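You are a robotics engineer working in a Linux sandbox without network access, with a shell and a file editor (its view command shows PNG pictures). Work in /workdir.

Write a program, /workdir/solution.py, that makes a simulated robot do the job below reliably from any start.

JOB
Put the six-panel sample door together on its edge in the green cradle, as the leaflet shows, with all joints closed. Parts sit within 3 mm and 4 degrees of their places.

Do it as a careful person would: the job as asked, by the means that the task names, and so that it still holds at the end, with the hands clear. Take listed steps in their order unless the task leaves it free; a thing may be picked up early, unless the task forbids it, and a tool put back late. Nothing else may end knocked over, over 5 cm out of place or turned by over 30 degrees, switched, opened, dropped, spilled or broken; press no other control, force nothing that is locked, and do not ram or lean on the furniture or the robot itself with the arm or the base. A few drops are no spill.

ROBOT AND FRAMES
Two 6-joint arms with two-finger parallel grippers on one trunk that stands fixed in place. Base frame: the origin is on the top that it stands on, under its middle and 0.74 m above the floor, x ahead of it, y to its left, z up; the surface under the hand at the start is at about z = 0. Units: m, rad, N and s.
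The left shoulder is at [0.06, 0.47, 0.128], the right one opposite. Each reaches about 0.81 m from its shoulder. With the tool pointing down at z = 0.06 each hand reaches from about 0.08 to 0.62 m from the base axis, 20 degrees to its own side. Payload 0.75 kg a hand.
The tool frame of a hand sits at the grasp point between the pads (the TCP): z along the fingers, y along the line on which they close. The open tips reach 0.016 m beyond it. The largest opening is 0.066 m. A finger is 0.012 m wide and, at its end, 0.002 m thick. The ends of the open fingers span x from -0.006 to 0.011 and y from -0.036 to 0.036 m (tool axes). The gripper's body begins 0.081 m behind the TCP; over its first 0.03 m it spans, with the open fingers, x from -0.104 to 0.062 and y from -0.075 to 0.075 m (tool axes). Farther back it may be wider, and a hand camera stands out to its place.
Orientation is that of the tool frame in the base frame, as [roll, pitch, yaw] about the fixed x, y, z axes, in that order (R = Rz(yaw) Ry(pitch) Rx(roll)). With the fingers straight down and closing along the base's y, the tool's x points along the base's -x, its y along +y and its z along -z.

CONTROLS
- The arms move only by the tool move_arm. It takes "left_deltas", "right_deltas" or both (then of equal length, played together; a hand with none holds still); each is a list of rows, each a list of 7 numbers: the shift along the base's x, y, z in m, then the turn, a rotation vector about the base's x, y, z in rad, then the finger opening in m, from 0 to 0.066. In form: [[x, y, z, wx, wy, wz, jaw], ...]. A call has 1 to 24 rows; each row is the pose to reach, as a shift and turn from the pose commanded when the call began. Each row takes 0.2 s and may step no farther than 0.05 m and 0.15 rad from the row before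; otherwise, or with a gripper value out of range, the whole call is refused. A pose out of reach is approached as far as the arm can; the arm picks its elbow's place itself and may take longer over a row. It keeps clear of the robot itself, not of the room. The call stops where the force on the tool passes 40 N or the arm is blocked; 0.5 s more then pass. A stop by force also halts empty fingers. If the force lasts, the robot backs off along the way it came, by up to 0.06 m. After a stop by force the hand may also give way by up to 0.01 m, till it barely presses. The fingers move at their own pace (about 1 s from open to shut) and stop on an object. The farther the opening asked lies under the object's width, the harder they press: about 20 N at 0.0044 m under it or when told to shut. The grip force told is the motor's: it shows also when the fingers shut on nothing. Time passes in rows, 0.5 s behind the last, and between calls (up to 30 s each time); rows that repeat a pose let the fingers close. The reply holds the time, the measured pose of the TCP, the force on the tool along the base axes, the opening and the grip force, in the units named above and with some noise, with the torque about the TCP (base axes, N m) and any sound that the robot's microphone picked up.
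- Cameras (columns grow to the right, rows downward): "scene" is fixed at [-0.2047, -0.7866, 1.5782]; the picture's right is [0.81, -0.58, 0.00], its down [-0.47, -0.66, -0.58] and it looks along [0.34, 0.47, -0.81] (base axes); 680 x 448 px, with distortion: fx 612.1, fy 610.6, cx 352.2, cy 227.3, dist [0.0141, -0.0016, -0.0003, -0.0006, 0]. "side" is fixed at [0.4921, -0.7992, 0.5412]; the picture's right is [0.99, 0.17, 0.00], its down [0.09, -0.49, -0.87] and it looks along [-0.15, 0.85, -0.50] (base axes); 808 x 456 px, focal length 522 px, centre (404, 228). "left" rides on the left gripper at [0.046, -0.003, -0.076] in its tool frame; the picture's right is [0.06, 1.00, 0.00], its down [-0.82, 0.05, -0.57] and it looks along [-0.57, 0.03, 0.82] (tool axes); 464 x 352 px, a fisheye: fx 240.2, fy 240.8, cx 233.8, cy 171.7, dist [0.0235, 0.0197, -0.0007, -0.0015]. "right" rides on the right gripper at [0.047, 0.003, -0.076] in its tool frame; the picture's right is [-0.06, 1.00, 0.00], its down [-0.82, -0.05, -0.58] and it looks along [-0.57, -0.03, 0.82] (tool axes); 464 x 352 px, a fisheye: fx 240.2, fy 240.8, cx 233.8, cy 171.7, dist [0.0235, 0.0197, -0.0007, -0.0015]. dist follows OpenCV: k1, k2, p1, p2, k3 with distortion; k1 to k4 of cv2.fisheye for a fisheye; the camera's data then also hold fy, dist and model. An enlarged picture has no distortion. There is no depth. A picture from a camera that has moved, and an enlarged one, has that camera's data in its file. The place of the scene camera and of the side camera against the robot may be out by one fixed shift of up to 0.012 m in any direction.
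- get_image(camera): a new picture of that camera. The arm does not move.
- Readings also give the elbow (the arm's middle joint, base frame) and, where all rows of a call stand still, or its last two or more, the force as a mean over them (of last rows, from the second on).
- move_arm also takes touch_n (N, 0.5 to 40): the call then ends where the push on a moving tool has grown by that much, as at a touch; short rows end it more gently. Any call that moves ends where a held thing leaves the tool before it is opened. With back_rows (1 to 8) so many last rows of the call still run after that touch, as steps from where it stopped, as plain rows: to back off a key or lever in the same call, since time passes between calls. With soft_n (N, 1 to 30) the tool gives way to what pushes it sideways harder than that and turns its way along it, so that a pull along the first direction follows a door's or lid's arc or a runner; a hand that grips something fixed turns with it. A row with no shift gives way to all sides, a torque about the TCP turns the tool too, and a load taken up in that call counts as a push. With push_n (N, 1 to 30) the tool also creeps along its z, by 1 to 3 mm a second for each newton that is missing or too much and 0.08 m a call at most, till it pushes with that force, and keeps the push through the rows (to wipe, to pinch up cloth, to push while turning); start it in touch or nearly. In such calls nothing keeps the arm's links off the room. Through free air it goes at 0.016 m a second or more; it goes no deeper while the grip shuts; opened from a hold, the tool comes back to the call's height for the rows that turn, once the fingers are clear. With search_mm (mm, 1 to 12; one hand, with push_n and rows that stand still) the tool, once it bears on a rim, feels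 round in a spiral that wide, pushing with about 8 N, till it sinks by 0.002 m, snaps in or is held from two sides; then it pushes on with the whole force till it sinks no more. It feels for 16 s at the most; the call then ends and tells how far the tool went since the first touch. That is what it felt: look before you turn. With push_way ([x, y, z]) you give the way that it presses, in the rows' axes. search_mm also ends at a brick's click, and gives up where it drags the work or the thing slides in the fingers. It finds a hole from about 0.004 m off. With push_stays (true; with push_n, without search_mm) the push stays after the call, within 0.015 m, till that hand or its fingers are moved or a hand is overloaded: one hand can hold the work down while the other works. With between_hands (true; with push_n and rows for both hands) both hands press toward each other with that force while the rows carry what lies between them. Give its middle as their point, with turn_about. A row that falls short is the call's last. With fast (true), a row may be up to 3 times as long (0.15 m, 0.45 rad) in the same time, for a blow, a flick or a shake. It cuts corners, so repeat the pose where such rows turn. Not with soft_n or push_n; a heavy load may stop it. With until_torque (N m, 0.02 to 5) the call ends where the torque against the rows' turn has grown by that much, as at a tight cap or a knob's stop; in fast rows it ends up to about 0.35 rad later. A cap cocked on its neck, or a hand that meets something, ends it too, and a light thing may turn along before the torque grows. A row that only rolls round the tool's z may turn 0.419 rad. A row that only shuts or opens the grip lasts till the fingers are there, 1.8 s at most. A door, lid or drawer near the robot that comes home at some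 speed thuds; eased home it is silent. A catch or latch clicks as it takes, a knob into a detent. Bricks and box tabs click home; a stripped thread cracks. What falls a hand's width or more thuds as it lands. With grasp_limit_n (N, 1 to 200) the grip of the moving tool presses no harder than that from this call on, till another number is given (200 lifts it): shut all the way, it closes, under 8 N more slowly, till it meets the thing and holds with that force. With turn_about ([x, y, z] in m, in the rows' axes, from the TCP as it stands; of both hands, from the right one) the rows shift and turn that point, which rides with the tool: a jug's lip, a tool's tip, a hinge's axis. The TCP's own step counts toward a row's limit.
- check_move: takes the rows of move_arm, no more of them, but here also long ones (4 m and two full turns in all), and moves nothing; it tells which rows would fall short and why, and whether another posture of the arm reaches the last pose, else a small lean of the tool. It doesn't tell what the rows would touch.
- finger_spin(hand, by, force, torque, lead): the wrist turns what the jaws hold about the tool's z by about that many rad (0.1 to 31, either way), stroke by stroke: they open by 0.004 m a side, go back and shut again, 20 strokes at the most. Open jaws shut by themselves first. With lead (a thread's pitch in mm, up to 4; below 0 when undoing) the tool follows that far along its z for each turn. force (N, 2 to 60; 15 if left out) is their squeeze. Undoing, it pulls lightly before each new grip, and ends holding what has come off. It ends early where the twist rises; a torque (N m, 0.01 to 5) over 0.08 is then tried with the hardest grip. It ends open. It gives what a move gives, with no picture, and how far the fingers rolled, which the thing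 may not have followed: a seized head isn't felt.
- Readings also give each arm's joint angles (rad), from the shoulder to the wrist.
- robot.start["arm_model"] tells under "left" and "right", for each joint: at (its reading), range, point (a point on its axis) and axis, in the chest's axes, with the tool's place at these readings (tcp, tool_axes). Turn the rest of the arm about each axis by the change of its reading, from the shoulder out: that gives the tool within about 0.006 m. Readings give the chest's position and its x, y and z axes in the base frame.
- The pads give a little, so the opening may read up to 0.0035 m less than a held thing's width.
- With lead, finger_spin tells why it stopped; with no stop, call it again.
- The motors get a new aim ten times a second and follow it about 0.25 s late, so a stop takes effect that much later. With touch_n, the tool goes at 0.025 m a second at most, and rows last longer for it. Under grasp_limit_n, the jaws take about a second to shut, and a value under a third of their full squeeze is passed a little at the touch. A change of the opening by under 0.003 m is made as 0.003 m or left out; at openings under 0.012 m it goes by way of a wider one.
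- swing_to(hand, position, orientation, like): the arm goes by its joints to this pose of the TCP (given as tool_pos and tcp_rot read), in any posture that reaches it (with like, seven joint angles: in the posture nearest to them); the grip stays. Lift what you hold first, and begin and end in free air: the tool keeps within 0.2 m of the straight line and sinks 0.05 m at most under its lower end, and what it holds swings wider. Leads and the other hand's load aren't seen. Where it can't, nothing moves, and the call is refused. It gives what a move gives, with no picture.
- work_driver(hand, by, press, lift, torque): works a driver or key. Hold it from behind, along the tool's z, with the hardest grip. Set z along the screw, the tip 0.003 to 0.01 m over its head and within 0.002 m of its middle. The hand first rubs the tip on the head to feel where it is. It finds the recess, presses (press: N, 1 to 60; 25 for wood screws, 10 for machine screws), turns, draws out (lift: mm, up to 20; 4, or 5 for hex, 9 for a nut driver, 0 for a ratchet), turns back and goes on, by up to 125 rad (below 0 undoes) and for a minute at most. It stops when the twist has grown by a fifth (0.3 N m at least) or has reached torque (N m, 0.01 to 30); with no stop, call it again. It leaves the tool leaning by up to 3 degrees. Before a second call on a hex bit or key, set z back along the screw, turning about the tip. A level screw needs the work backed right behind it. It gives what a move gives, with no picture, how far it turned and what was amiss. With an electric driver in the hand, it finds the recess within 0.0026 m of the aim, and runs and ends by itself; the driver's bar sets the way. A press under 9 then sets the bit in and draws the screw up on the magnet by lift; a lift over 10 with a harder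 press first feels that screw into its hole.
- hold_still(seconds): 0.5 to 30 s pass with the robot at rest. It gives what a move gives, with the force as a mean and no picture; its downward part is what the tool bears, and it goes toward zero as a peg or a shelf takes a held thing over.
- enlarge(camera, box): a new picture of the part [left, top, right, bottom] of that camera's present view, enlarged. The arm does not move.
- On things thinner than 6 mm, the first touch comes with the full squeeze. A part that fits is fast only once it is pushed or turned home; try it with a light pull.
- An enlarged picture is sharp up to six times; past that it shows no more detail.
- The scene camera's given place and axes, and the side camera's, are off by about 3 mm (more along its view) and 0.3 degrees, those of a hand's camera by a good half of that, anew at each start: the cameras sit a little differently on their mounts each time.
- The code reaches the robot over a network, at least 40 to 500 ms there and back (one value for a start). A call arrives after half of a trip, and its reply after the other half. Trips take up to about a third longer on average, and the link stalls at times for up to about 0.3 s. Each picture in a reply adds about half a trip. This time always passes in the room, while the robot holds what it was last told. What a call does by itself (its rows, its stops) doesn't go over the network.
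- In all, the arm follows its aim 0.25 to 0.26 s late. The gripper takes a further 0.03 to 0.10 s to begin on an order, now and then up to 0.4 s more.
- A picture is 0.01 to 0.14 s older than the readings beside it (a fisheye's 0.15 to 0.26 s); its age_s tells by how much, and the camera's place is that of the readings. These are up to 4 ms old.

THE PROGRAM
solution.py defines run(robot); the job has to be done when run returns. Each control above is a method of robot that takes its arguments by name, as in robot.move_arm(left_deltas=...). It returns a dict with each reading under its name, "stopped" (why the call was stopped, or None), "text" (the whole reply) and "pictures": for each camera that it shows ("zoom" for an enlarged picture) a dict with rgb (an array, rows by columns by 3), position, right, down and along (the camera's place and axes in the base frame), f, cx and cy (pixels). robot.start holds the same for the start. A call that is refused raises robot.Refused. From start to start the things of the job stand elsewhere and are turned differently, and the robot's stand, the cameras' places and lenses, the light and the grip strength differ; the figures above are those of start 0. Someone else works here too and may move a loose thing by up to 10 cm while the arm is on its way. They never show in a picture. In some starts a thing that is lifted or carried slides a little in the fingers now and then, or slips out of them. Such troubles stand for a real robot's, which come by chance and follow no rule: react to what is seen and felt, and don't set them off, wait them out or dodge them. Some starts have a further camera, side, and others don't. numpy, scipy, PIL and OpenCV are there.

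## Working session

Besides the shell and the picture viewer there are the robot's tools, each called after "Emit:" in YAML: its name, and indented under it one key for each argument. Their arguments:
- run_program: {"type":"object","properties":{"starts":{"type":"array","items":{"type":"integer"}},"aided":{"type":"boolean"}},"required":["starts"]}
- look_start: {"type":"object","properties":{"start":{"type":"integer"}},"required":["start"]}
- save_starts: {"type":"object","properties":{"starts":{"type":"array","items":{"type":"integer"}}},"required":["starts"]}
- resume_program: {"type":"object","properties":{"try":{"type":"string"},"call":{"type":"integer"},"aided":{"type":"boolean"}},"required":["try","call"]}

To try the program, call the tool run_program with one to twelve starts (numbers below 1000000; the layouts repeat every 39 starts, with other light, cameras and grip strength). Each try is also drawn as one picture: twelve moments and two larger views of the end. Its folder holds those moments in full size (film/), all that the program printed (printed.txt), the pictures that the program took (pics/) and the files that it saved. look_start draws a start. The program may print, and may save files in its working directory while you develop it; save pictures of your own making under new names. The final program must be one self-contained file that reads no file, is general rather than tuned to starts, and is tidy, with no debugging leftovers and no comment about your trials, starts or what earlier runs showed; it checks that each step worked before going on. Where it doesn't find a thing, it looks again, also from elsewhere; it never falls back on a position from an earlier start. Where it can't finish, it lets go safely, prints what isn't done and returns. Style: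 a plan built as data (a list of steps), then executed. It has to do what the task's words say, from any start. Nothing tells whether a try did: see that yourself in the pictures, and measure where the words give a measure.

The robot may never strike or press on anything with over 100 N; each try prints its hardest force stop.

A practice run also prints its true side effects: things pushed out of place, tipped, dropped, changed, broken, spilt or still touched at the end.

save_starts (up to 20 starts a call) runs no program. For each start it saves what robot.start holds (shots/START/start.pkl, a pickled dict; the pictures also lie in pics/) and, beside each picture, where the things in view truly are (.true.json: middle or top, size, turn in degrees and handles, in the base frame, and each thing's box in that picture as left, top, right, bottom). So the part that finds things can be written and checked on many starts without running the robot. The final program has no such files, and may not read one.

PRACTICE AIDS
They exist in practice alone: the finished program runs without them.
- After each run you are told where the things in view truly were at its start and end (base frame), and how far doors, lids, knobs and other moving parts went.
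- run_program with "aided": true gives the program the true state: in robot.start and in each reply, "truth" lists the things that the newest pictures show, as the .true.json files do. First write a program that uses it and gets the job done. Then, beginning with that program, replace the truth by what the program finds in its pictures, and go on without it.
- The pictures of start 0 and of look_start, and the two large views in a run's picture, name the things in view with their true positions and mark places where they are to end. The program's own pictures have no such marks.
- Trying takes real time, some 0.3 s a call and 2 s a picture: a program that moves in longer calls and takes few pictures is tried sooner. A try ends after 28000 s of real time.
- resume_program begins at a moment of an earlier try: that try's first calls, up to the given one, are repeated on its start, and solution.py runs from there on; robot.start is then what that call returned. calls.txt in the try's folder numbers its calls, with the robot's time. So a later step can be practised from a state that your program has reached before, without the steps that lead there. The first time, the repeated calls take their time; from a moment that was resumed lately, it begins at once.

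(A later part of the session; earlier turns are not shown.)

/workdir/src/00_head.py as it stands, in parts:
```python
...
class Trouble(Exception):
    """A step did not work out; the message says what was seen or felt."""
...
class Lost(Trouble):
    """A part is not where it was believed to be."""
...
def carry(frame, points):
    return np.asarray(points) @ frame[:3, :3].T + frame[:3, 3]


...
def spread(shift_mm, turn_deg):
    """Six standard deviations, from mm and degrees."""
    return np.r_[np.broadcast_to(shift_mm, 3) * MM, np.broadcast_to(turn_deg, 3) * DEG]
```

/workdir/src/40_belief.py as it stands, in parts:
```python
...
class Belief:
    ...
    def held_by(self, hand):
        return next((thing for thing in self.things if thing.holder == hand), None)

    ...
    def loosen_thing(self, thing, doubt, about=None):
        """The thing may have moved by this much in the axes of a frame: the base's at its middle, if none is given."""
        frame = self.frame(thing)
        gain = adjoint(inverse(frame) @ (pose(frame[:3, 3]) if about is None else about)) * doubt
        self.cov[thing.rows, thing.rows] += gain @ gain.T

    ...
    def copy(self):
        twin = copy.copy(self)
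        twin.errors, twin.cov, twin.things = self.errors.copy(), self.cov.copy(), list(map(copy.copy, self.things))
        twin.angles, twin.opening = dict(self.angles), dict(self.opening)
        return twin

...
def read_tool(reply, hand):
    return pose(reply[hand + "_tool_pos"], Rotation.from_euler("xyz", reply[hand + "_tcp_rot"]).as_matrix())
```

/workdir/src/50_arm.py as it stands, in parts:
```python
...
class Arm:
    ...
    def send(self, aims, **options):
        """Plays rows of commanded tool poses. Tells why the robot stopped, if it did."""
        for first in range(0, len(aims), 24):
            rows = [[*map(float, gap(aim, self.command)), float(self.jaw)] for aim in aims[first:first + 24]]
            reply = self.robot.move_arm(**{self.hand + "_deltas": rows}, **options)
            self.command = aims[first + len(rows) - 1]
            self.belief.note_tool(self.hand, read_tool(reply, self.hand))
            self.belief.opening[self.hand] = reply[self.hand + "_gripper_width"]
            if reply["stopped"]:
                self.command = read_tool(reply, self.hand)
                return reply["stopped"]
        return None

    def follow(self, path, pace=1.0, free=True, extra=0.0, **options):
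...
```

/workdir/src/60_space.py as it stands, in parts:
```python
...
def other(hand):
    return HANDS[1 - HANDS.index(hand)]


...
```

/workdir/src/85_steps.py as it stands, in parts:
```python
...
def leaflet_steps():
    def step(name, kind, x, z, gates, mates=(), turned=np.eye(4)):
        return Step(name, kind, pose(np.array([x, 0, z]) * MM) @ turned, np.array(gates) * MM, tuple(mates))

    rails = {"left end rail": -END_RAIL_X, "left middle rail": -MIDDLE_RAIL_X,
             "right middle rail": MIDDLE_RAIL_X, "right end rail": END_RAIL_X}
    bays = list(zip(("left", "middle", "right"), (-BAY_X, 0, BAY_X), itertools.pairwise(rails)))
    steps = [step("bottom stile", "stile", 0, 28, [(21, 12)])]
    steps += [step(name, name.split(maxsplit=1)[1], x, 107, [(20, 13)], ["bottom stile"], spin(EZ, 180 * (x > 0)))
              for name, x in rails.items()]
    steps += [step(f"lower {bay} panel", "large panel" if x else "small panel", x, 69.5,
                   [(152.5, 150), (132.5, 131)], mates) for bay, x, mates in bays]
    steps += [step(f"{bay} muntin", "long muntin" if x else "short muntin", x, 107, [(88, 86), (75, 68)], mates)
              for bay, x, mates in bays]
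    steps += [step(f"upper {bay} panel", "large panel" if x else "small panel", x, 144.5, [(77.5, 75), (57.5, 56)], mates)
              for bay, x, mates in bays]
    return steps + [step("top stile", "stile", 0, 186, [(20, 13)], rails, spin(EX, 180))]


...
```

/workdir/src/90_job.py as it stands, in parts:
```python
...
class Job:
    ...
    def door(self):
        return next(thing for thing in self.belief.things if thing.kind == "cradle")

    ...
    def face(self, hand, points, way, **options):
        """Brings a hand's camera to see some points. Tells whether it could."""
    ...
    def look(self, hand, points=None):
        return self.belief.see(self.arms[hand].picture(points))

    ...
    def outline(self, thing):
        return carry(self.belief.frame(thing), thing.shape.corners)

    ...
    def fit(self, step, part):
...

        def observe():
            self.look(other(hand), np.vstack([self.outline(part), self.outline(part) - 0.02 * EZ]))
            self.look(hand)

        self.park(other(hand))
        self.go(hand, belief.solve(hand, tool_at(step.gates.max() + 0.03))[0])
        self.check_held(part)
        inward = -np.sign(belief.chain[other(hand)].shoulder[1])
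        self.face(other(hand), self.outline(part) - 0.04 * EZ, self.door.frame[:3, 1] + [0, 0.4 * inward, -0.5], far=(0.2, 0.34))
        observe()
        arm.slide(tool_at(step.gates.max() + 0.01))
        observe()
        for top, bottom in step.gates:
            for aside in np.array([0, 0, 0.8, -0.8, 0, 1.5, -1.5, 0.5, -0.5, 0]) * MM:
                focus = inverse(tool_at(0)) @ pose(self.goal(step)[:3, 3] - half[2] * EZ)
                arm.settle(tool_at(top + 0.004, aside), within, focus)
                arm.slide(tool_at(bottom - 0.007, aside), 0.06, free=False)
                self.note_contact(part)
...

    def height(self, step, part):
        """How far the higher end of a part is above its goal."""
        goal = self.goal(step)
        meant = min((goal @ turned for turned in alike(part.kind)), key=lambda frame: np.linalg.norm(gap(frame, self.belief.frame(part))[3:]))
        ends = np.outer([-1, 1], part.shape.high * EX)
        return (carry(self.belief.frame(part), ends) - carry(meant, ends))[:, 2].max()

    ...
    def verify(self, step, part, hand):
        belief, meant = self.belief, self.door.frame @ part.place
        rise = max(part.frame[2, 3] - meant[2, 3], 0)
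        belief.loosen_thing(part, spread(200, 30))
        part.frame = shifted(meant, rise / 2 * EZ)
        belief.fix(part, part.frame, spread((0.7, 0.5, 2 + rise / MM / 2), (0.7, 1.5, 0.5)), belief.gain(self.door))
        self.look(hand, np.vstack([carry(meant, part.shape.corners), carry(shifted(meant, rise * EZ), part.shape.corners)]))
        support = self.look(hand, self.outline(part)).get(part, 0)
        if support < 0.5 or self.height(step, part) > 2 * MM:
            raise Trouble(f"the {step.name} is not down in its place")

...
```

View /tmp/m.png

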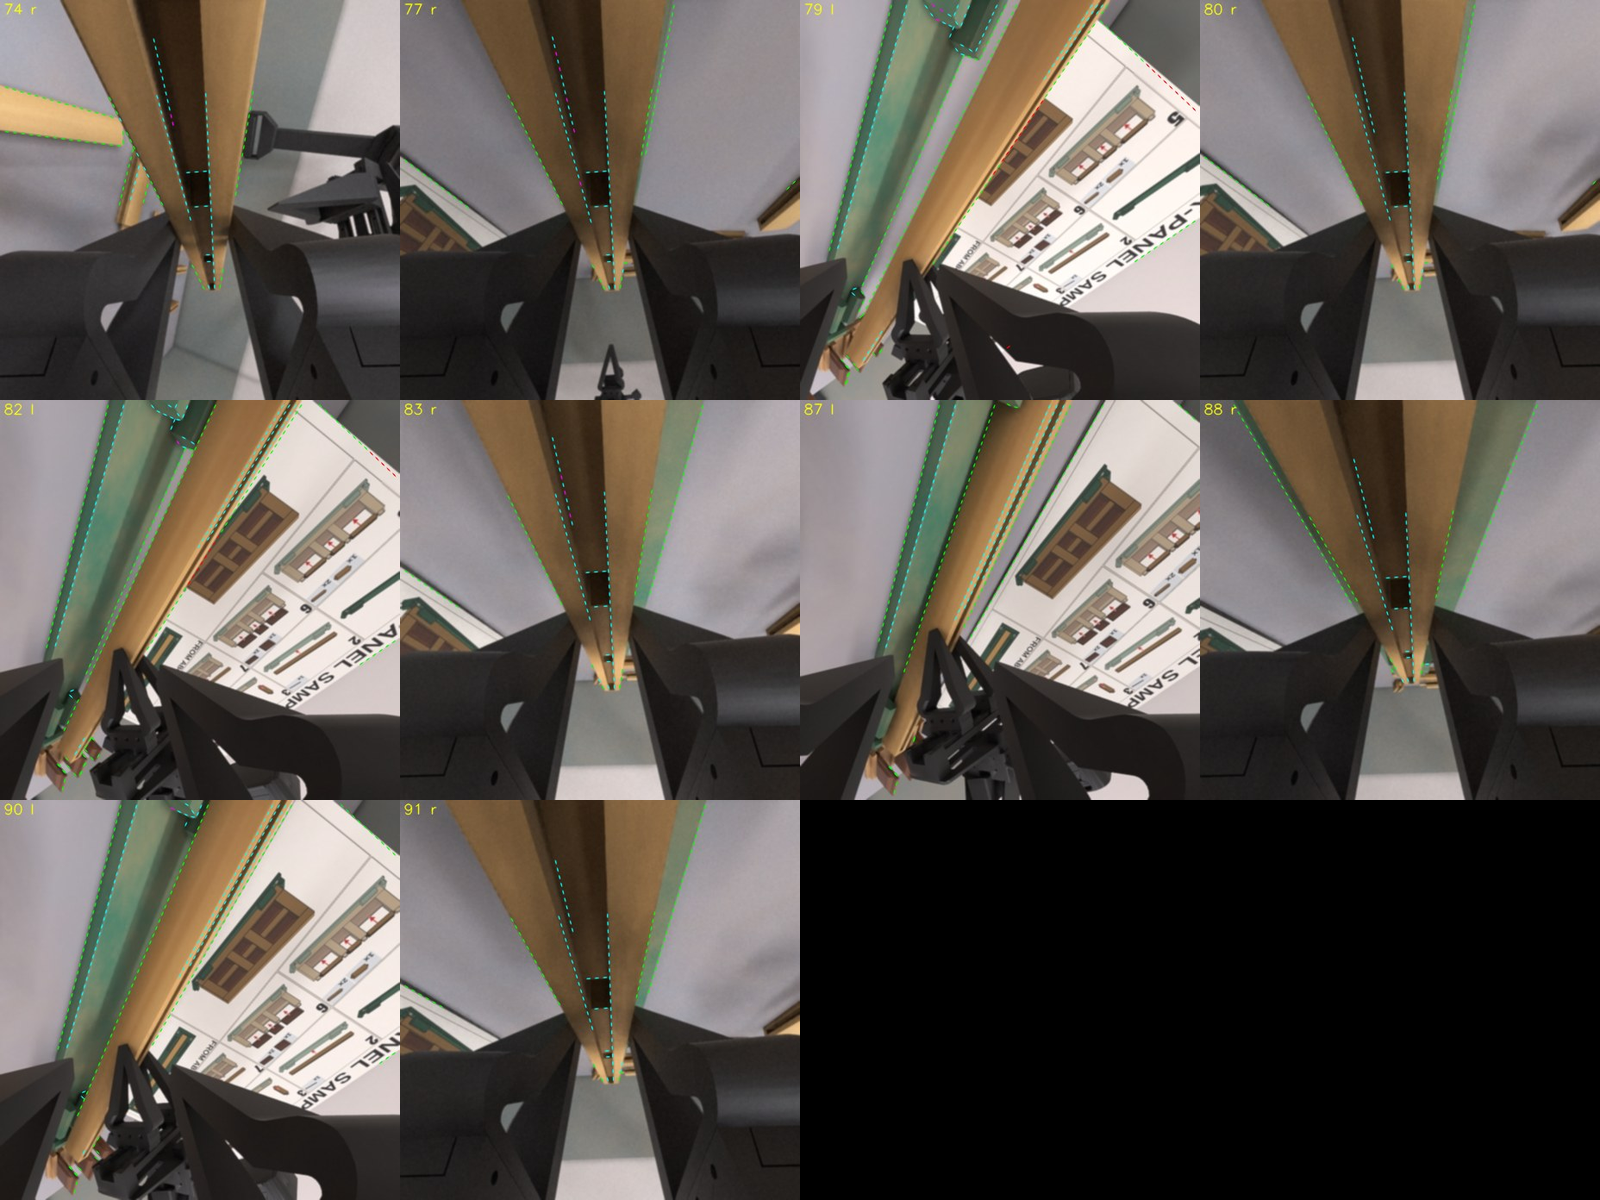

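```bash
cd /workdir; python - <<'E'
p='src/85_steps.py'; s=open(p).read()
s=s.replace("28, [(21, 12)])","28, [(21, 6)])")
open(p,'w').write(s)
p='src/50_arm.py'; s=open(p).read()
s=s.replace('''                self.command = read_tool(reply, self.hand)
                return''','''                self.command = read_tool(reply, self.hand)
                if "held thing" in reply["stopped"] and self.belief.held_by(self.hand):
                    raise Lost(self.belief.held_by(self.hand))
                return''')
open(p,'w').write(s)
p='src/90_job.py'; s=open(p).read()
s=s.replace('''            self.look(other(hand), np.vstack([self.outline(part), self.outline(part) - 0.02 * EZ]))
''','''            self.look(other(hand), self.near_piece(part, other(hand), 0.02))
''')
s=s.replace('''        inward = -np.sign(belief.chain[other(hand)].shoulder[1])
        self.face(other(hand), self.outline(part) - 0.04 * EZ, self.door.frame[:3, 1] + [0, 0.4 * inward, -0.5], far=(0.2, 0.34))
''','''        self.watch(other(hand), self.near_piece(part, other(hand), 0.06) - 0.02 * EZ)
''')
s=s.replace('''    def height(self''','''    def near_piece(self, part, hand, below):
        """Corners around a part, or around a stile's end on this hand's side, and so far below it."""
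        frame, corners = self.belief.frame(part), part.shape.corners.copy()
        if part.kind == "stile":
            corners[:, 0] = (0.145 + 0.055 * np.sign(corners[:, 0])) * np.sign(frame[1, 0] * self.belief.chain[hand].shoulder[1])
        points = carry(frame, corners)
        return np.vstack([points, np.maximum(points - below * EZ, [-9, -9, 0.015])])

    def watch(self, hand, points):
        """Brings a hand's camera before the door."""
        inward = -np.sign(self.belief.chain[hand].shoulder[1])
        if not self.face(hand, points, self.door.frame[:3, 1] + [0, 0.25 * inward, -0.45], within=15, far=(0.19, 0.34)):
            raise Trouble(f"the {hand} hand cannot get a view of the door")

    def height(self''')
a=s.index('        self.look(hand, np.vstack([carry(meant, part.shape'); b=s.index('        if support < 0.5 or')
s=s[:a]+'''        belief.loosen_thing(part, spread((0, 0, 0), (0, 0, 0)))
        self.look(hand, self.near_piece(part, hand, rise / 2) + rise / 4 * EZ)
        self.look(other(hand))
        support = self.look(hand, self.near_piece(part, hand, 0.005)).get(part, 0)
'''+s[b:]
s=s.replace("        belief.loosen_thing(part, spread((0, 0, 0), (0, 0, 0)))\n","")
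s=s.replace("self.height(step, part) > 2 * MM:","self.height(step, part) > 3 * MM:")
open(p,'w').write(s)
E
```

```text
(no output)
```

Emit:
run_program:
  starts: [3,0,8,13]

```text
start 3: the program ran to its end; ended at 179 s after 122 calls; force stops 0; side effects: door rail is still touched; picture: runs/013_start3/film.png
truly, at the start (base frame, m): door stile middle [0.211, -0.036, 0.01], turned -78.0 degrees; door stile middle [0.325, -0.052, 0.01], turned -87.0 degrees; end rail middle [0.241, 0.217, 0.01], turned -101.0 degrees; middle rail middle [0.268, 0.365, 0.01], turned -98.0 degrees; middle rail middle [0.359, 0.293, 0.01], turned -93.0 degrees; end rail middle [0.302, 0.459, 0.01], turned -85.0 degrees; long muntin middle [0.443, 0.458, 0.012], turned 80.0 degrees; short muntin middle [0.566, 0.466, 0.012], turned 89.0 degrees; long muntin middle [0.542, 0.291, 0.012], turned -91.0 degrees; large door panel middle [0.324, -0.396, 0.042], turned -121.0 degrees; small door panel middle [0.241, -0.347, 0.042], turned -121.0 degrees; large door panel middle [0.283, -0.372, 0.042], turned -121.0 degrees; large door panel middle [0.477, -0.351, 0.042], turned -76.0 degrees; small door panel middle [0.523, -0.339, 0.042], turned -76.0 degrees; large door panel middle [0.43, -0.362, 0.042], turned -76.0 degrees; panel rest middle [0.283, -0.372, 0.01], turned -121.0 degrees
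truly, at the end (base frame, m): door stile middle [0.211, -0.036, 0.01], turned -78.0 degrees; door stile middle [0.403, -0.029, 0.028], turned -90.0 degrees; end rail middle [0.404, 0.154, 0.155], turned -89.0 degrees; middle rail middle [0.268, 0.365, 0.01], turned -98.0 degrees; middle rail middle [0.359, 0.293, 0.01], turned -93.0 degrees; end rail middle [0.302, 0.459, 0.01], turned -85.0 degrees; long muntin middle [0.443, 0.458, 0.012], turned 80.0 degrees; short muntin middle [0.566, 0.466, 0.012], turned 89.0 degrees; long muntin middle [0.542, 0.291, 0.012], turned -91.0 degrees; large door panel middle [0.324, -0.396, 0.042], turned -121.0 degrees; small door panel middle [0.241, -0.347, 0.042], turned -121.0 degrees; large door panel middle [0.283, -0.372, 0.042], turned -121.0 degrees; large door panel middle [0.477, -0.351, 0.042], turned -76.0 degrees; small door panel middle [0.523, -0.339, 0.042], turned -76.0 degrees; large door panel middle [0.43, -0.362, 0.042], turned -76.0 degrees; panel rest middle [0.283, -0.372, 0.01], turned -121.0 degrees
ERR left end rail Trouble('the right hand cannot get a view of the door')
calls 122 real 177

start 0: the program ran to its end; ended at 186 s after 139 calls; force stops 0; side effects: none; picture: runs/013_start0/film.png
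truly, at the start (base frame, m): door stile middle [0.21, 0.015, 0.01], turned -96.0 degrees; door stile middle [0.308, 0.023, 0.01], turned -95.0 degrees; end rail middle [0.329, 0.29, 0.01], turned -93.0 degrees; middle rail middle [0.405, 0.41, 0.01], turned -96.0 degrees; middle rail middle [0.209, 0.345, 0.01], turned -89.0 degrees; end rail middle [0.252, 0.512, 0.01], turned -109.0 degrees; long muntin middle [0.66, 0.423, 0.012], turned 118.0 degrees; short muntin middle [0.495, 0.569, 0.012], turned 85.0 degrees; long muntin middle [0.521, -0.039, 0.012], turned -99.0 degrees; large door panel middle [0.276, -0.302, 0.042], turned -88.0 degrees; small door panel middle [0.181, -0.306, 0.042], turned -88.0 degrees; large door panel middle [0.228, -0.304, 0.042], turned -88.0 degrees; large door panel middle [0.519, -0.332, 0.042], turned -90.0 degrees; small door panel middle [0.567, -0.333, 0.042], turned -90.0 degrees; large door panel middle [0.471, -0.332, 0.042], turned -90.0 degrees; panel rest middle [0.228, -0.304, 0.01], turned -88.0 degrees
truly, at the end (base frame, m): door stile middle [0.21, 0.015, 0.01], turned -96.0 degrees; door stile middle [0.403, 0.021, 0.028], turned -90.0 degrees; end rail middle [0.403, 0.203, 0.107], turned -89.0 degrees; middle rail middle [0.405, 0.41, 0.01], turned -96.0 degrees; middle rail middle [0.209, 0.345, 0.01], turned -89.0 degrees; end rail middle [0.252, 0.512, 0.01], turned -109.0 degrees; long muntin middle [0.66, 0.423, 0.012], turned 118.0 degrees; short muntin middle [0.495, 0.569, 0.012], turned 85.0 degrees; long muntin middle [0.521, -0.039, 0.012], turned -99.0 degrees; large door panel middle [0.276, -0.302, 0.042], turned -88.0 degrees; small door panel middle [0.181, -0.306, 0.042], turned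 -88.0 degrees; large door panel middle [0.228, -0.304, 0.042], turned -88.0 degrees; large door panel middle [0.519, -0.332, 0.042], turned -90.0 degrees; small door panel middle [0.567, -0.333, 0.042], turned -90.0 degrees; large door panel middle [0.471, -0.332, 0.042], turned -90.0 degrees; door leaflet middle [0.677, 0.02, 0.133], turned -90.0 degrees
ERR left end rail Trouble('the left end rail is not down in its place')
calls 139 real 191

start 8: the program ran to its end; ended at 307 s after 168 calls; force stops 0; side effects: none; picture: runs/013_start8/film.png
truly, at the start (base frame, m): door stile middle [0.222, -0.003, 0.01], turned -78.0 degrees; door stile middle [0.32, -0.035, 0.01], turned -91.0 degrees; end rail middle [0.293, 0.238, 0.01], turned -84.0 degrees; middle rail middle [0.392, 0.373, 0.01], turned -96.0 degrees; middle rail middle [0.287, 0.305, 0.01], turned -86.0 degrees; end rail middle [0.346, 0.447, 0.01], turned -90.0 degrees; long muntin middle [0.616, 0.469, 0.012], turned 27.0 degrees; short muntin middle [0.471, 0.14, 0.012], turned -149.0 degrees; long muntin middle [0.569, 0.349, 0.012], turned -72.0 degrees; large door panel middle [0.3, -0.326, 0.042], turned -77.0 degrees; small door panel middle [0.206, -0.348, 0.042], turned -77.0 degrees; large door panel middle [0.253, -0.337, 0.042], turned -77.0 degrees; large door panel middle [0.532, -0.356, 0.042], turned -116.0 degrees; small door panel middle [0.575, -0.378, 0.042], turned -116.0 degrees; large door panel middle [0.489, -0.335, 0.042], turned -116.0 degrees; panel rest middle [0.253, -0.337, 0.01], turned -77.0 degrees
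truly, at the end (base frame, m): door stile middle [0.22, -0.004, 0.01], turned -78.0 degrees; door stile middle [0.384, 0.028, 0.03], turned -139.0 degrees; end rail middle [0.293, 0.238, 0.01], turned -84.0 degrees; middle rail middle [0.392, 0.373, 0.01], turned -96.0 degrees; middle rail middle [0.287, 0.305, 0.01], turned -86.0 degrees; end rail middle [0.346, 0.447, 0.01], turned -90.0 degrees; long muntin middle [0.616, 0.469, 0.012], turned 27.0 degrees; short muntin middle [0.47, 0.141, 0.012], turned -146.0 degrees; long muntin middle [0.569, 0.349, 0.012], turned -72.0 degrees; large door panel middle [0.3, -0.326, 0.042], turned -77.0 degrees; small door panel middle [0.206, -0.348, 0.042], turned -77.0 degrees; large door panel middle [0.253, -0.337, 0.042], turned -77.0 degrees; large door panel middle [0.532, -0.356, 0.042], turned -116.0 degrees; small door panel middle [0.575, -0.378, 0.042], turned -116.0 degrees; large door panel middle [0.489, -0.335, 0.042], turned -116.0 degrees; panel rest middle [0.253, -0.337, 0.01], turned -77.0 degrees
ERR bottom stile Trouble('the bottom stile was lost again and again')
calls 168 real 262

start 13: the program ran to its end; ended at 250 s after 169 calls; force stops 0; side effects: door stile is still touched; picture: runs/013_start13/film.png
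truly, at the start (base frame, m): door stile middle [0.239, 0.024, 0.01], turned -93.0 degrees; door stile middle [0.318, 0.046, 0.01], turned -86.0 degrees; end rail middle [0.332, 0.288, 0.01], turned -85.0 degrees; middle rail middle [0.247, 0.427, 0.01], turned -93.0 degrees; middle rail middle [0.316, 0.364, 0.01], turned -84.0 degrees; end rail middle [0.273, 0.495, 0.01], turned -99.0 degrees; long muntin middle [0.641, 0.465, 0.012], turned 80.0 degrees; short muntin middle [0.585, 0.35, 0.012], turned -47.0 degrees; long muntin middle [0.481, 0.382, 0.012], turned 106.0 degrees; large door panel middle [0.3, -0.296, 0.042], turned -56.0 degrees; small door panel middle [0.22, -0.35, 0.042], turned -56.0 degrees; large door panel middle [0.26, -0.323, 0.042], turned -56.0 degrees; large door panel middle [0.58, -0.304, 0.042], turned -74.0 degrees; small door panel middle [0.626, -0.291, 0.042], turned -74.0 degrees; large door panel middle [0.534, -0.317, 0.042], turned -74.0 degrees; panel rest middle [0.26, -0.323, 0.01], turned -56.0 degrees
truly, at the end (base frame, m): door stile middle [0.239, 0.024, 0.01], turned -93.0 degrees; door stile middle [0.402, 0.019, 0.053], turned -90.0 degrees; end rail middle [0.332, 0.288, 0.01], turned -85.0 degrees; middle rail middle [0.247, 0.427, 0.01], turned -93.0 degrees; middle rail middle [0.316, 0.364, 0.01], turned -84.0 degrees; end rail middle [0.273, 0.495, 0.01], turned -99.0 degrees; long muntin middle [0.641, 0.465, 0.012], turned 80.0 degrees; short muntin middle [0.585, 0.35, 0.012], turned -47.0 degrees; long muntin middle [0.481, 0.382, 0.012], turned 106.0 degrees; large door panel middle [0.3, -0.296, 0.042], turned -56.0 degrees; small door panel middle [0.22, -0.35, 0.042], turned -56.0 degrees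; large door panel middle [0.26, -0.323, 0.042], turned -56.0 degrees; large door panel middle [0.58, -0.304, 0.042], turned -74.0 degrees; small door panel middle [0.626, -0.291, 0.042], turned -74.0 degrees; large door panel middle [0.534, -0.317, 0.042], turned -74.0 degrees; door leaflet middle [0.619, 0.033, 0.133], turned -83.0 degrees
ERR bottom stile Trouble('the bottom stile does not go in')
calls 169 real 247
```

```bash
cd /workdir; ls; wc -l src/*.py dev/*.py; cat solution.py; cat src/00_head.py src/10_shapes.py
```

```text
dev
pics
runs
shots
solution.py
src
start0
   109 src/00_head.py
   203 src/10_shapes.py
    77 src/20_kin.py
   187 src/30_edges.py
   249 src/40_belief.py
   126 src/50_arm.py
    99 src/60_space.py
   217 src/70_search.py
   176 src/80_plan.py
    33 src/85_steps.py
   356 src/90_job.py
    98 dev/base.py
    57 dev/belief0.py
    72 dev/bundle.py
    44 dev/bundle2.py
    24 dev/cradle_fit.py
    21 dev/fake.py
    29 dev/kinfit.py
     7 dev/lib.py
    11 dev/mont.py
    14 dev/ortho.py
     9 dev/ov.py
    12 dev/pm.py
    35 dev/sag.py
    20 dev/stats.py
    44 dev/sysid.py
    23 dev/t_plan.py
    39 dev/t_search.py
   115 dev/wrap.py
  2506 total
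import sys; sys.path.insert(0,'/workdir/dev')
from wrap import *
def run(robot):
    job,tag=begin(robot); k=0
    try:
        if tag is None: job.survey()
        else: k=int(tag)
        for i in range(k,15):
            checkpoint(job,i); D.step=PLAN[i]; log('STEP',i,PLAN[i].name); job.carry_out(PLAN[i])
        checkpoint(job,i+1); job.park('left'); job.park('right')
    except Exception as e:
        log(traceback.format_exc()); print('ERR',getattr(D,'step',None) and D.step.name,repr(e)[:200])
    print('calls',D.n,'real',round(time.time()-D.t0))
"""Puts the six-panel sample door together on its edge in the green cradle.

The arms are soft and their readings are off by degrees, so everything is done by sight.
One Kalman filter (Belief) holds the errors of the arms and cameras and the pose of every
thing. Each picture updates it by fitting the things' edges. The leaflet's steps are data
(PLAN); for each of them a planner picks grips and hand-overs, and the result is checked.
"""
import copy
import functools
import itertools
from dataclasses import dataclass

import cv2
import numpy as np
from scipy.sparse.csgraph import dijkstra
from scipy.spatial import ConvexHull
from scipy.spatial.transform import Rotation

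MM = 1e-3
DEG = np.pi / 180
HANDS = ("left", "right")
EX, EY, EZ = np.eye(3)


class Trouble(Exception):
    """A step did not work out; the message says what was seen or felt."""


class NoWay(Trouble):
    """An arm cannot get to a posture without coming too near to something."""


class Lost(Trouble):
    """A part is not where it was believed to be."""

    def __init__(self, part):
        super().__init__(f"a {part.kind} is not where it was")
        self.part = part


# ---------------------------------------------------------------- rigid motions

def unit(v):
    return v / (np.linalg.norm(v, axis=-1, keepdims=True) + 1e-12)


def skew(v):
    return np.array([[0, -v[2], v[1]], [v[2], 0, -v[0]], [-v[1], v[0], 0]])


def turn(vector):
    """The rotation matrix of a rotation vector."""
    angle = np.linalg.norm(vector)
    k = skew(np.asarray(vector) / (angle + 1e-15))
    return np.eye(3) + np.sin(angle) * k + (1 - np.cos(angle)) * k @ k


def turn_of(matrix):
    return Rotation.from_matrix(matrix[:3, :3]).as_rotvec()


def pose(place=(0, 0, 0), axes=np.eye(3)):
    result = np.eye(4)
    result[:3, :3], result[:3, 3] = axes, place
    return result


def spin(axis, degrees):
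    return pose(axes=turn(np.asarray(axis) * degrees * DEG))


def inverse(frame):
    return pose(-frame[:3, :3].T @ frame[:3, 3], frame[:3, :3].T)


def carry(frame, points):
    return np.asarray(points) @ frame[:3, :3].T + frame[:3, 3]


def nudge(six):
    """The pose of a small shift and turn."""
    return pose(six[:3], turn(six[3:]))


def shifted(frame, by):
    return pose(frame[:3, 3] + by, frame[:3, :3])


def gap(goal, now):
    """The shift and the turn (base axes) that take one pose to another."""
    return np.r_[goal[:3, 3] - now[:3, 3], turn_of(goal[:3, :3] @ now[:3, :3].T)]


def moved(frame, six):
    return pose(frame[:3, 3] + six[:3], turn(six[3:]) @ frame[:3, :3])


def adjoint(frame):
    """Maps a twist (shift, turn) in a frame's own axes to one about the base origin."""
    axes = frame[:3, :3]
    result = np.zeros((6, 6))
    result[:3, :3] = result[3:, 3:] = axes
    result[:3, 3:] = skew(frame[:3, 3]) @ axes
    return result


def spread(shift_mm, turn_deg):
    """Six standard deviations, from mm and degrees."""
    return np.r_[np.broadcast_to(shift_mm, 3) * MM, np.broadcast_to(turn_deg, 3) * DEG]


# ---------------------------------------------------------------- shapes
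# A part's own axes are those it has in the door: x along the stiles, y through, z up.

TABLE, OAK, WALNUT, GREEN, STEEL, PAPER, ROBOT = range(7)


class Boxes:
    """Boxes that stand for bodies when paths are checked. The frames may have a leading axis of postures."""

    def __init__(self, frames, half):
        self.frames, self.half = frames, half

    @staticmethod
    def around(pieces):
        low, high = (np.array([end(piece, axis=0) for piece in pieces]) * MM for end in (np.min, np.max))
        return Boxes(np.array([pose(middle) for middle in (low + high) / 2]), (high - low) / 2)

    @staticmethod
    def join(groups):
        return Boxes(np.concatenate([group.frames for group in groups], axis=-3),
                     np.vstack([group.half for group in groups]))

    def at(self, frames):
        return Boxes(frames[..., None, :, :] @ self.frames, self.half)

    def clearance(self, others, most=0.04):
        """For each posture, a lower bound of the distance from the other boxes (separating axes)."""
        frames = self.frames.reshape(-1, len(self.half), 4, 4)
        axes_b = others.frames[:, :3, :3]
        middles = np.tensordot(frames[..., :3, 3], axes_b, (2, 1)) - (others.frames[:, None, :3, 3] @ axes_b)[:, 0]
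        outside = np.maximum(np.abs(middles) - others.half, 0)
        k, a, b = np.nonzero((outside ** 2).sum(-1) < (most + np.linalg.norm(self.half, axis=1)[:, None]) ** 2)
        own = frames[k, a, :3, :3].transpose(0, 2, 1) @ axes_b[b]
        crossed = unit(np.cross(own[:, :, None], np.eye(3)).reshape(-1, 9, 3) + 1e-6)
        axes = np.concatenate([np.broadcast_to(np.eye(3), own.shape), own, crossed], axis=1)
        apart = (np.abs(axes @ middles[k, a, b, :, None]) - np.abs(axes) @ others.half[b, :, None]
                 - np.abs(axes @ own.transpose(0, 2, 1)) @ self.half[a, :, None]).max((1, 2), initial=-1)
        result = np.full(len(frames), most)
        np.minimum.at(result, k, apart)
        return result


class Shape:
    """A union of convex pieces, each given by its corners in mm."""

    def __init__(self, pieces, material, boxes=None):
        self.boxes = boxes or Boxes.around(pieces)
        self.pieces = [np.asarray(piece, float) * MM for piece in pieces]
        materials = np.broadcast_to(material, len(pieces))
        planes, edges, sides = [], [], []
        for corners in self.pieces:
            faces = ConvexHull(corners).equations
            faces = faces[np.unique(np.round(faces, 5) + 0.0, axis=0, return_index=True)[1]]
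            on_face = np.abs(corners @ faces[:, :3].T + faces[:, 3]) < 1e-6
            for a, b in itertools.combinations(range(len(corners)), 2):
                shared = np.flatnonzero(on_face[a] & on_face[b])
                if len(shared) > 1:
                    edges.append(corners[[a, b]])
                    sides.append(faces[shared[:2]])
            planes.append(faces)
        counts = [len(faces) for faces in planes]
        self.first = np.cumsum([0] + counts[:-1])
        self.piece_of = np.repeat(np.arange(len(counts)), counts)
        self.material = materials[self.piece_of]
        self.planes, self.edges, self.sides = np.vstack(planes), np.array(edges), np.array(sides)
        every = np.vstack(self.pieces)
        self.low, self.high = every.min(0), every.max(0)
        self.corners = np.array(list(itertools.product(*zip(self.low, self.high))))

    def cast(self, origin, rays):
        """How far each ray goes before it hits the shape, and the plane that it hits."""
        depth, plane = np.full(len(rays), np.inf), np.zeros(len(rays), int)
        a, b = (self.low - origin) / (rays + 1e-12), (self.high - origin) / (rays + 1e-12)
        near = np.flatnonzero(np.maximum(np.minimum(a, b).max(1), 0) < np.maximum(a, b).min(1))
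        if len(near):
            slope = self.planes[:, :3] @ rays[near].T + 1e-12
            t = -(self.planes[:, :3] @ origin + self.planes[:, 3])[:, None] / slope
            entries = np.where(slope < 0, t, -np.inf)
            enter = np.maximum.reduceat(entries, self.first)
            leave = np.minimum.reduceat(np.where(slope > 0, t, np.inf), self.first)
            enter[(enter > leave) | (enter < 0)] = np.inf
            piece = enter.argmin(0)
            depth[near] = enter.min(0)
            plane[near] = np.where(self.piece_of[:, None] == piece, entries, -np.inf).argmax(0)
        return depth, plane


def block(x, y, z):
    """A box from three ranges; a single number stands for minus to plus that."""
    return np.array(list(itertools.product(*[(-r, r) if np.isscalar(r) else r for r in (x, y, z)])), float)


def chamfered(x, y, z, bevel):
    outer = block(x, y, z)
    inward = np.sign(outer.mean(0) - outer) * bevel
    return np.vstack([outer + inward * (1 - axis) for axis in np.eye(3)])


def mirrored(pieces, *axes):
    for axis in axes:
        pieces = pieces + [piece * (1 - 2 * axis) for piece in pieces]
    return pieces


HALF_THICK, HALF_GROOVE, GROOVE_DEPTH, HALF_TENON = 10, 3.4, 7.5, 3.0
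SHOULDER, RAIL_END = 63, 83
END_RAIL_X, MIDDLE_RAIL_X, BAY_X = 182, 44, 112
CRADLE_FLOOR = 12


def cheeks(x, z):
    """The two boards on either side of a groove."""
    return mirrored([block(x, (HALF_GROOVE, HALF_THICK), z)], EY)


def stile_shape():
    floor, deep = 16 - GROOVE_DEPTH, -6
    marks = [MIDDLE_RAIL_X - 10, MIDDLE_RAIL_X + 10, END_RAIL_X - 11.5, END_RAIL_X + 11.5, 200]
    half = [block(span, HALF_GROOVE, (-16, top))
            for span, top in zip(zip(marks, marks[1:]), (deep, floor, deep, 16))]
    return Shape(cheeks(200, 16) + [block(marks[0], HALF_GROOVE, (-16, floor))] + mirrored(half, EX), OAK,
                 Boxes.around([block(200, HALF_THICK, 16)]))


def rail_shape(half_width, half_tenon, grooves):
    """A rail with one groove has it on its +x side."""
    core = half_width - GROOVE_DEPTH
    body = block((-core if grooves == 2 else -half_width, core), HALF_GROOVE, SHOULDER)
    tenon = chamfered(half_tenon, HALF_TENON, (SHOULDER - 2, RAIL_END), 1.8)
    return Shape(cheeks(half_width, SHOULDER) + [body] + mirrored([tenon], EZ), OAK,
                 Boxes.around([block(half_width, HALF_THICK, SHOULDER), block(half_tenon, HALF_TENON, RAIL_END)]))


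def muntin_shape(half_length):
    stub = chamfered((half_length - 2, half_length + 6.5), HALF_TENON, 5.3, 1.8)
    body = block(half_length, HALF_GROOVE, 12 - GROOVE_DEPTH)
    return Shape(cheeks(half_length, 12) + [body] + mirrored([stub], EX), OAK,
                 Boxes.around([block(half_length, HALF_THICK, 12), block(half_length + 6.5, HALF_TENON, 5.3)]))


def panel_shape(half_length):
    field = np.vstack([block(half_length - 9, 2.9, 23), block(half_length - 18, 7, 14)])
    return Shape([chamfered(half_length, 2.9, 32, 1.4), field], WALNUT)


def cradle_shape():
    floor = CRADLE_FLOOR
    cheek = [(x, y, z) for x in (120, 180) for y, z in ((10.4, floor), (10.4, 27), (12.8, 33), (22, 33), (28.2, floor))]
    stop = [(x, y, z) for y in (-20, 20) for x, z in ((200.4, floor), (200.4, 24), (203.7, 30), (215, 30), (215, floor))]
    screw = [(197.7 + 4.5 * np.cos(a), 27 + 4.5 * np.sin(a), z) for a in np.arange(8) * np.pi / 4 for z in (floor, 15)]
    green = [block(215, 35, (0, floor))] + mirrored([np.array(cheek)], EX, EY) + mirrored([np.array(stop)], EX)
    return Shape(green + mirrored([np.array(screw)], EX, EY), [GREEN] * len(green) + [STEEL] * 4, Boxes.around(green))


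SLOTS = (-48, 0, 48)


def rest_shape():
    ribs = [block(68, (slot + side * 3.4, slot + side * 12.3), (10, 19)) for slot in SLOTS for side in (-1, 1)]
    return Shape([block(68, 68, (0, 10))] + ribs, OAK, Boxes.around([block(68, 68, (0, 19))]))


def leaflet_shape():
    tent = [(x, y, z) for x in (-210, 210) for y, z in ((-97, 0), (97, 0), (97, 265), (88, 265))]
    sheet = Boxes.around([block(210, (0, 60), (0, 325))]).at(pose([0, -0.097, 0]) @ spin(EX, -35))
    return Shape([tent], PAPER, Boxes.join([sheet, Boxes.around([block(210, (20, 97), (0, 165))])]))


SHAPES = {
    "stile": stile_shape(), "end rail": rail_shape(18, 11, 1), "middle rail": rail_shape(16, 9.3, 2),
    "long muntin": muntin_shape(51.5), "short muntin": muntin_shape(27.5),
    "large panel": panel_shape(58.5), "small panel": panel_shape(34.5),
    "cradle": cradle_shape(), "rest": rest_shape(), "leaflet": leaflet_shape(),
}

# The hand in tool axes. A finger's inner face is at y = 0; it is a V of two legs on a root.
FINGER = Shape([
    np.vstack([block((-6, 11), (-1, 4), (17,)), block((-9, 14), (-1, 10), (2,))]),
    np.vstack([block((-9, 2), (-1, 10), (2,)), block((-30, -18), (-1, 26), (-56,))]),
    np.vstack([block((2, 14), (-1, 10), (2,)), block((23, 36), (-1, 26), (-56,))]),
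    block((-30, 36), (-1, 27), (-83, -50))], ROBOT,
    Boxes.around([block((-6, 11), (0, 4), (10, 16)), block((-8, 13), (0, 8), (0, 10)),
                  block((-13, 18), (0, 12), (-14, 0)), block((-18, 23), (0, 16), (-28, -14)),
                  block((-23, 29), (0, 20), (-42, -28)), block((-29, 35), (0, 25), (-83, -42))]))
PALM = Shape([block((-22, 28), 75, (-111, -81)), block((-28, 28), 35, (-215, -111)),
              block((-104, -24), 26, (-150, -95))], ROBOT)
LENS = Shape([block((36, 62), 15, (-96, -71))], ROBOT)
# The arm's links from the shoulder, with the arm stretched upward.
UPPER_ARM = Shape([block((-25, 25), 25, (110, 270)), block((-25, 95), 50, (265, 335))], ROBOT)
FOREARM = Shape([block((35, 85), 50, (290, 360)), block((28, 92), 32, (360, 610))], ROBOT)
FOOT = Boxes.around([block(110, 110, (-128, -116)), block((-190, 75), 75, (-116, -50)), block(45, 55, (-50, 25))])
STAND = Boxes.around([block(2000, 2000, (-200, 0)), block((-200, 45), 50, (0, 700))])      # table and camera post
WALLS = Boxes.around([block((0, 200), 2000, (0, 1000)), block(2000, (0, 200), (0, 1000))])  # about their corner


def finger_frames(opening):
    return pose([0, opening / 2, 0]), pose([0, -opening / 2, 0], np.diag([1.0, -1.0, 1.0]))


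def hand_boxes(opening):
    return Boxes.join([PALM.boxes, LENS.boxes] + [FINGER.boxes.at(frame) for frame in finger_frames(opening)])
```

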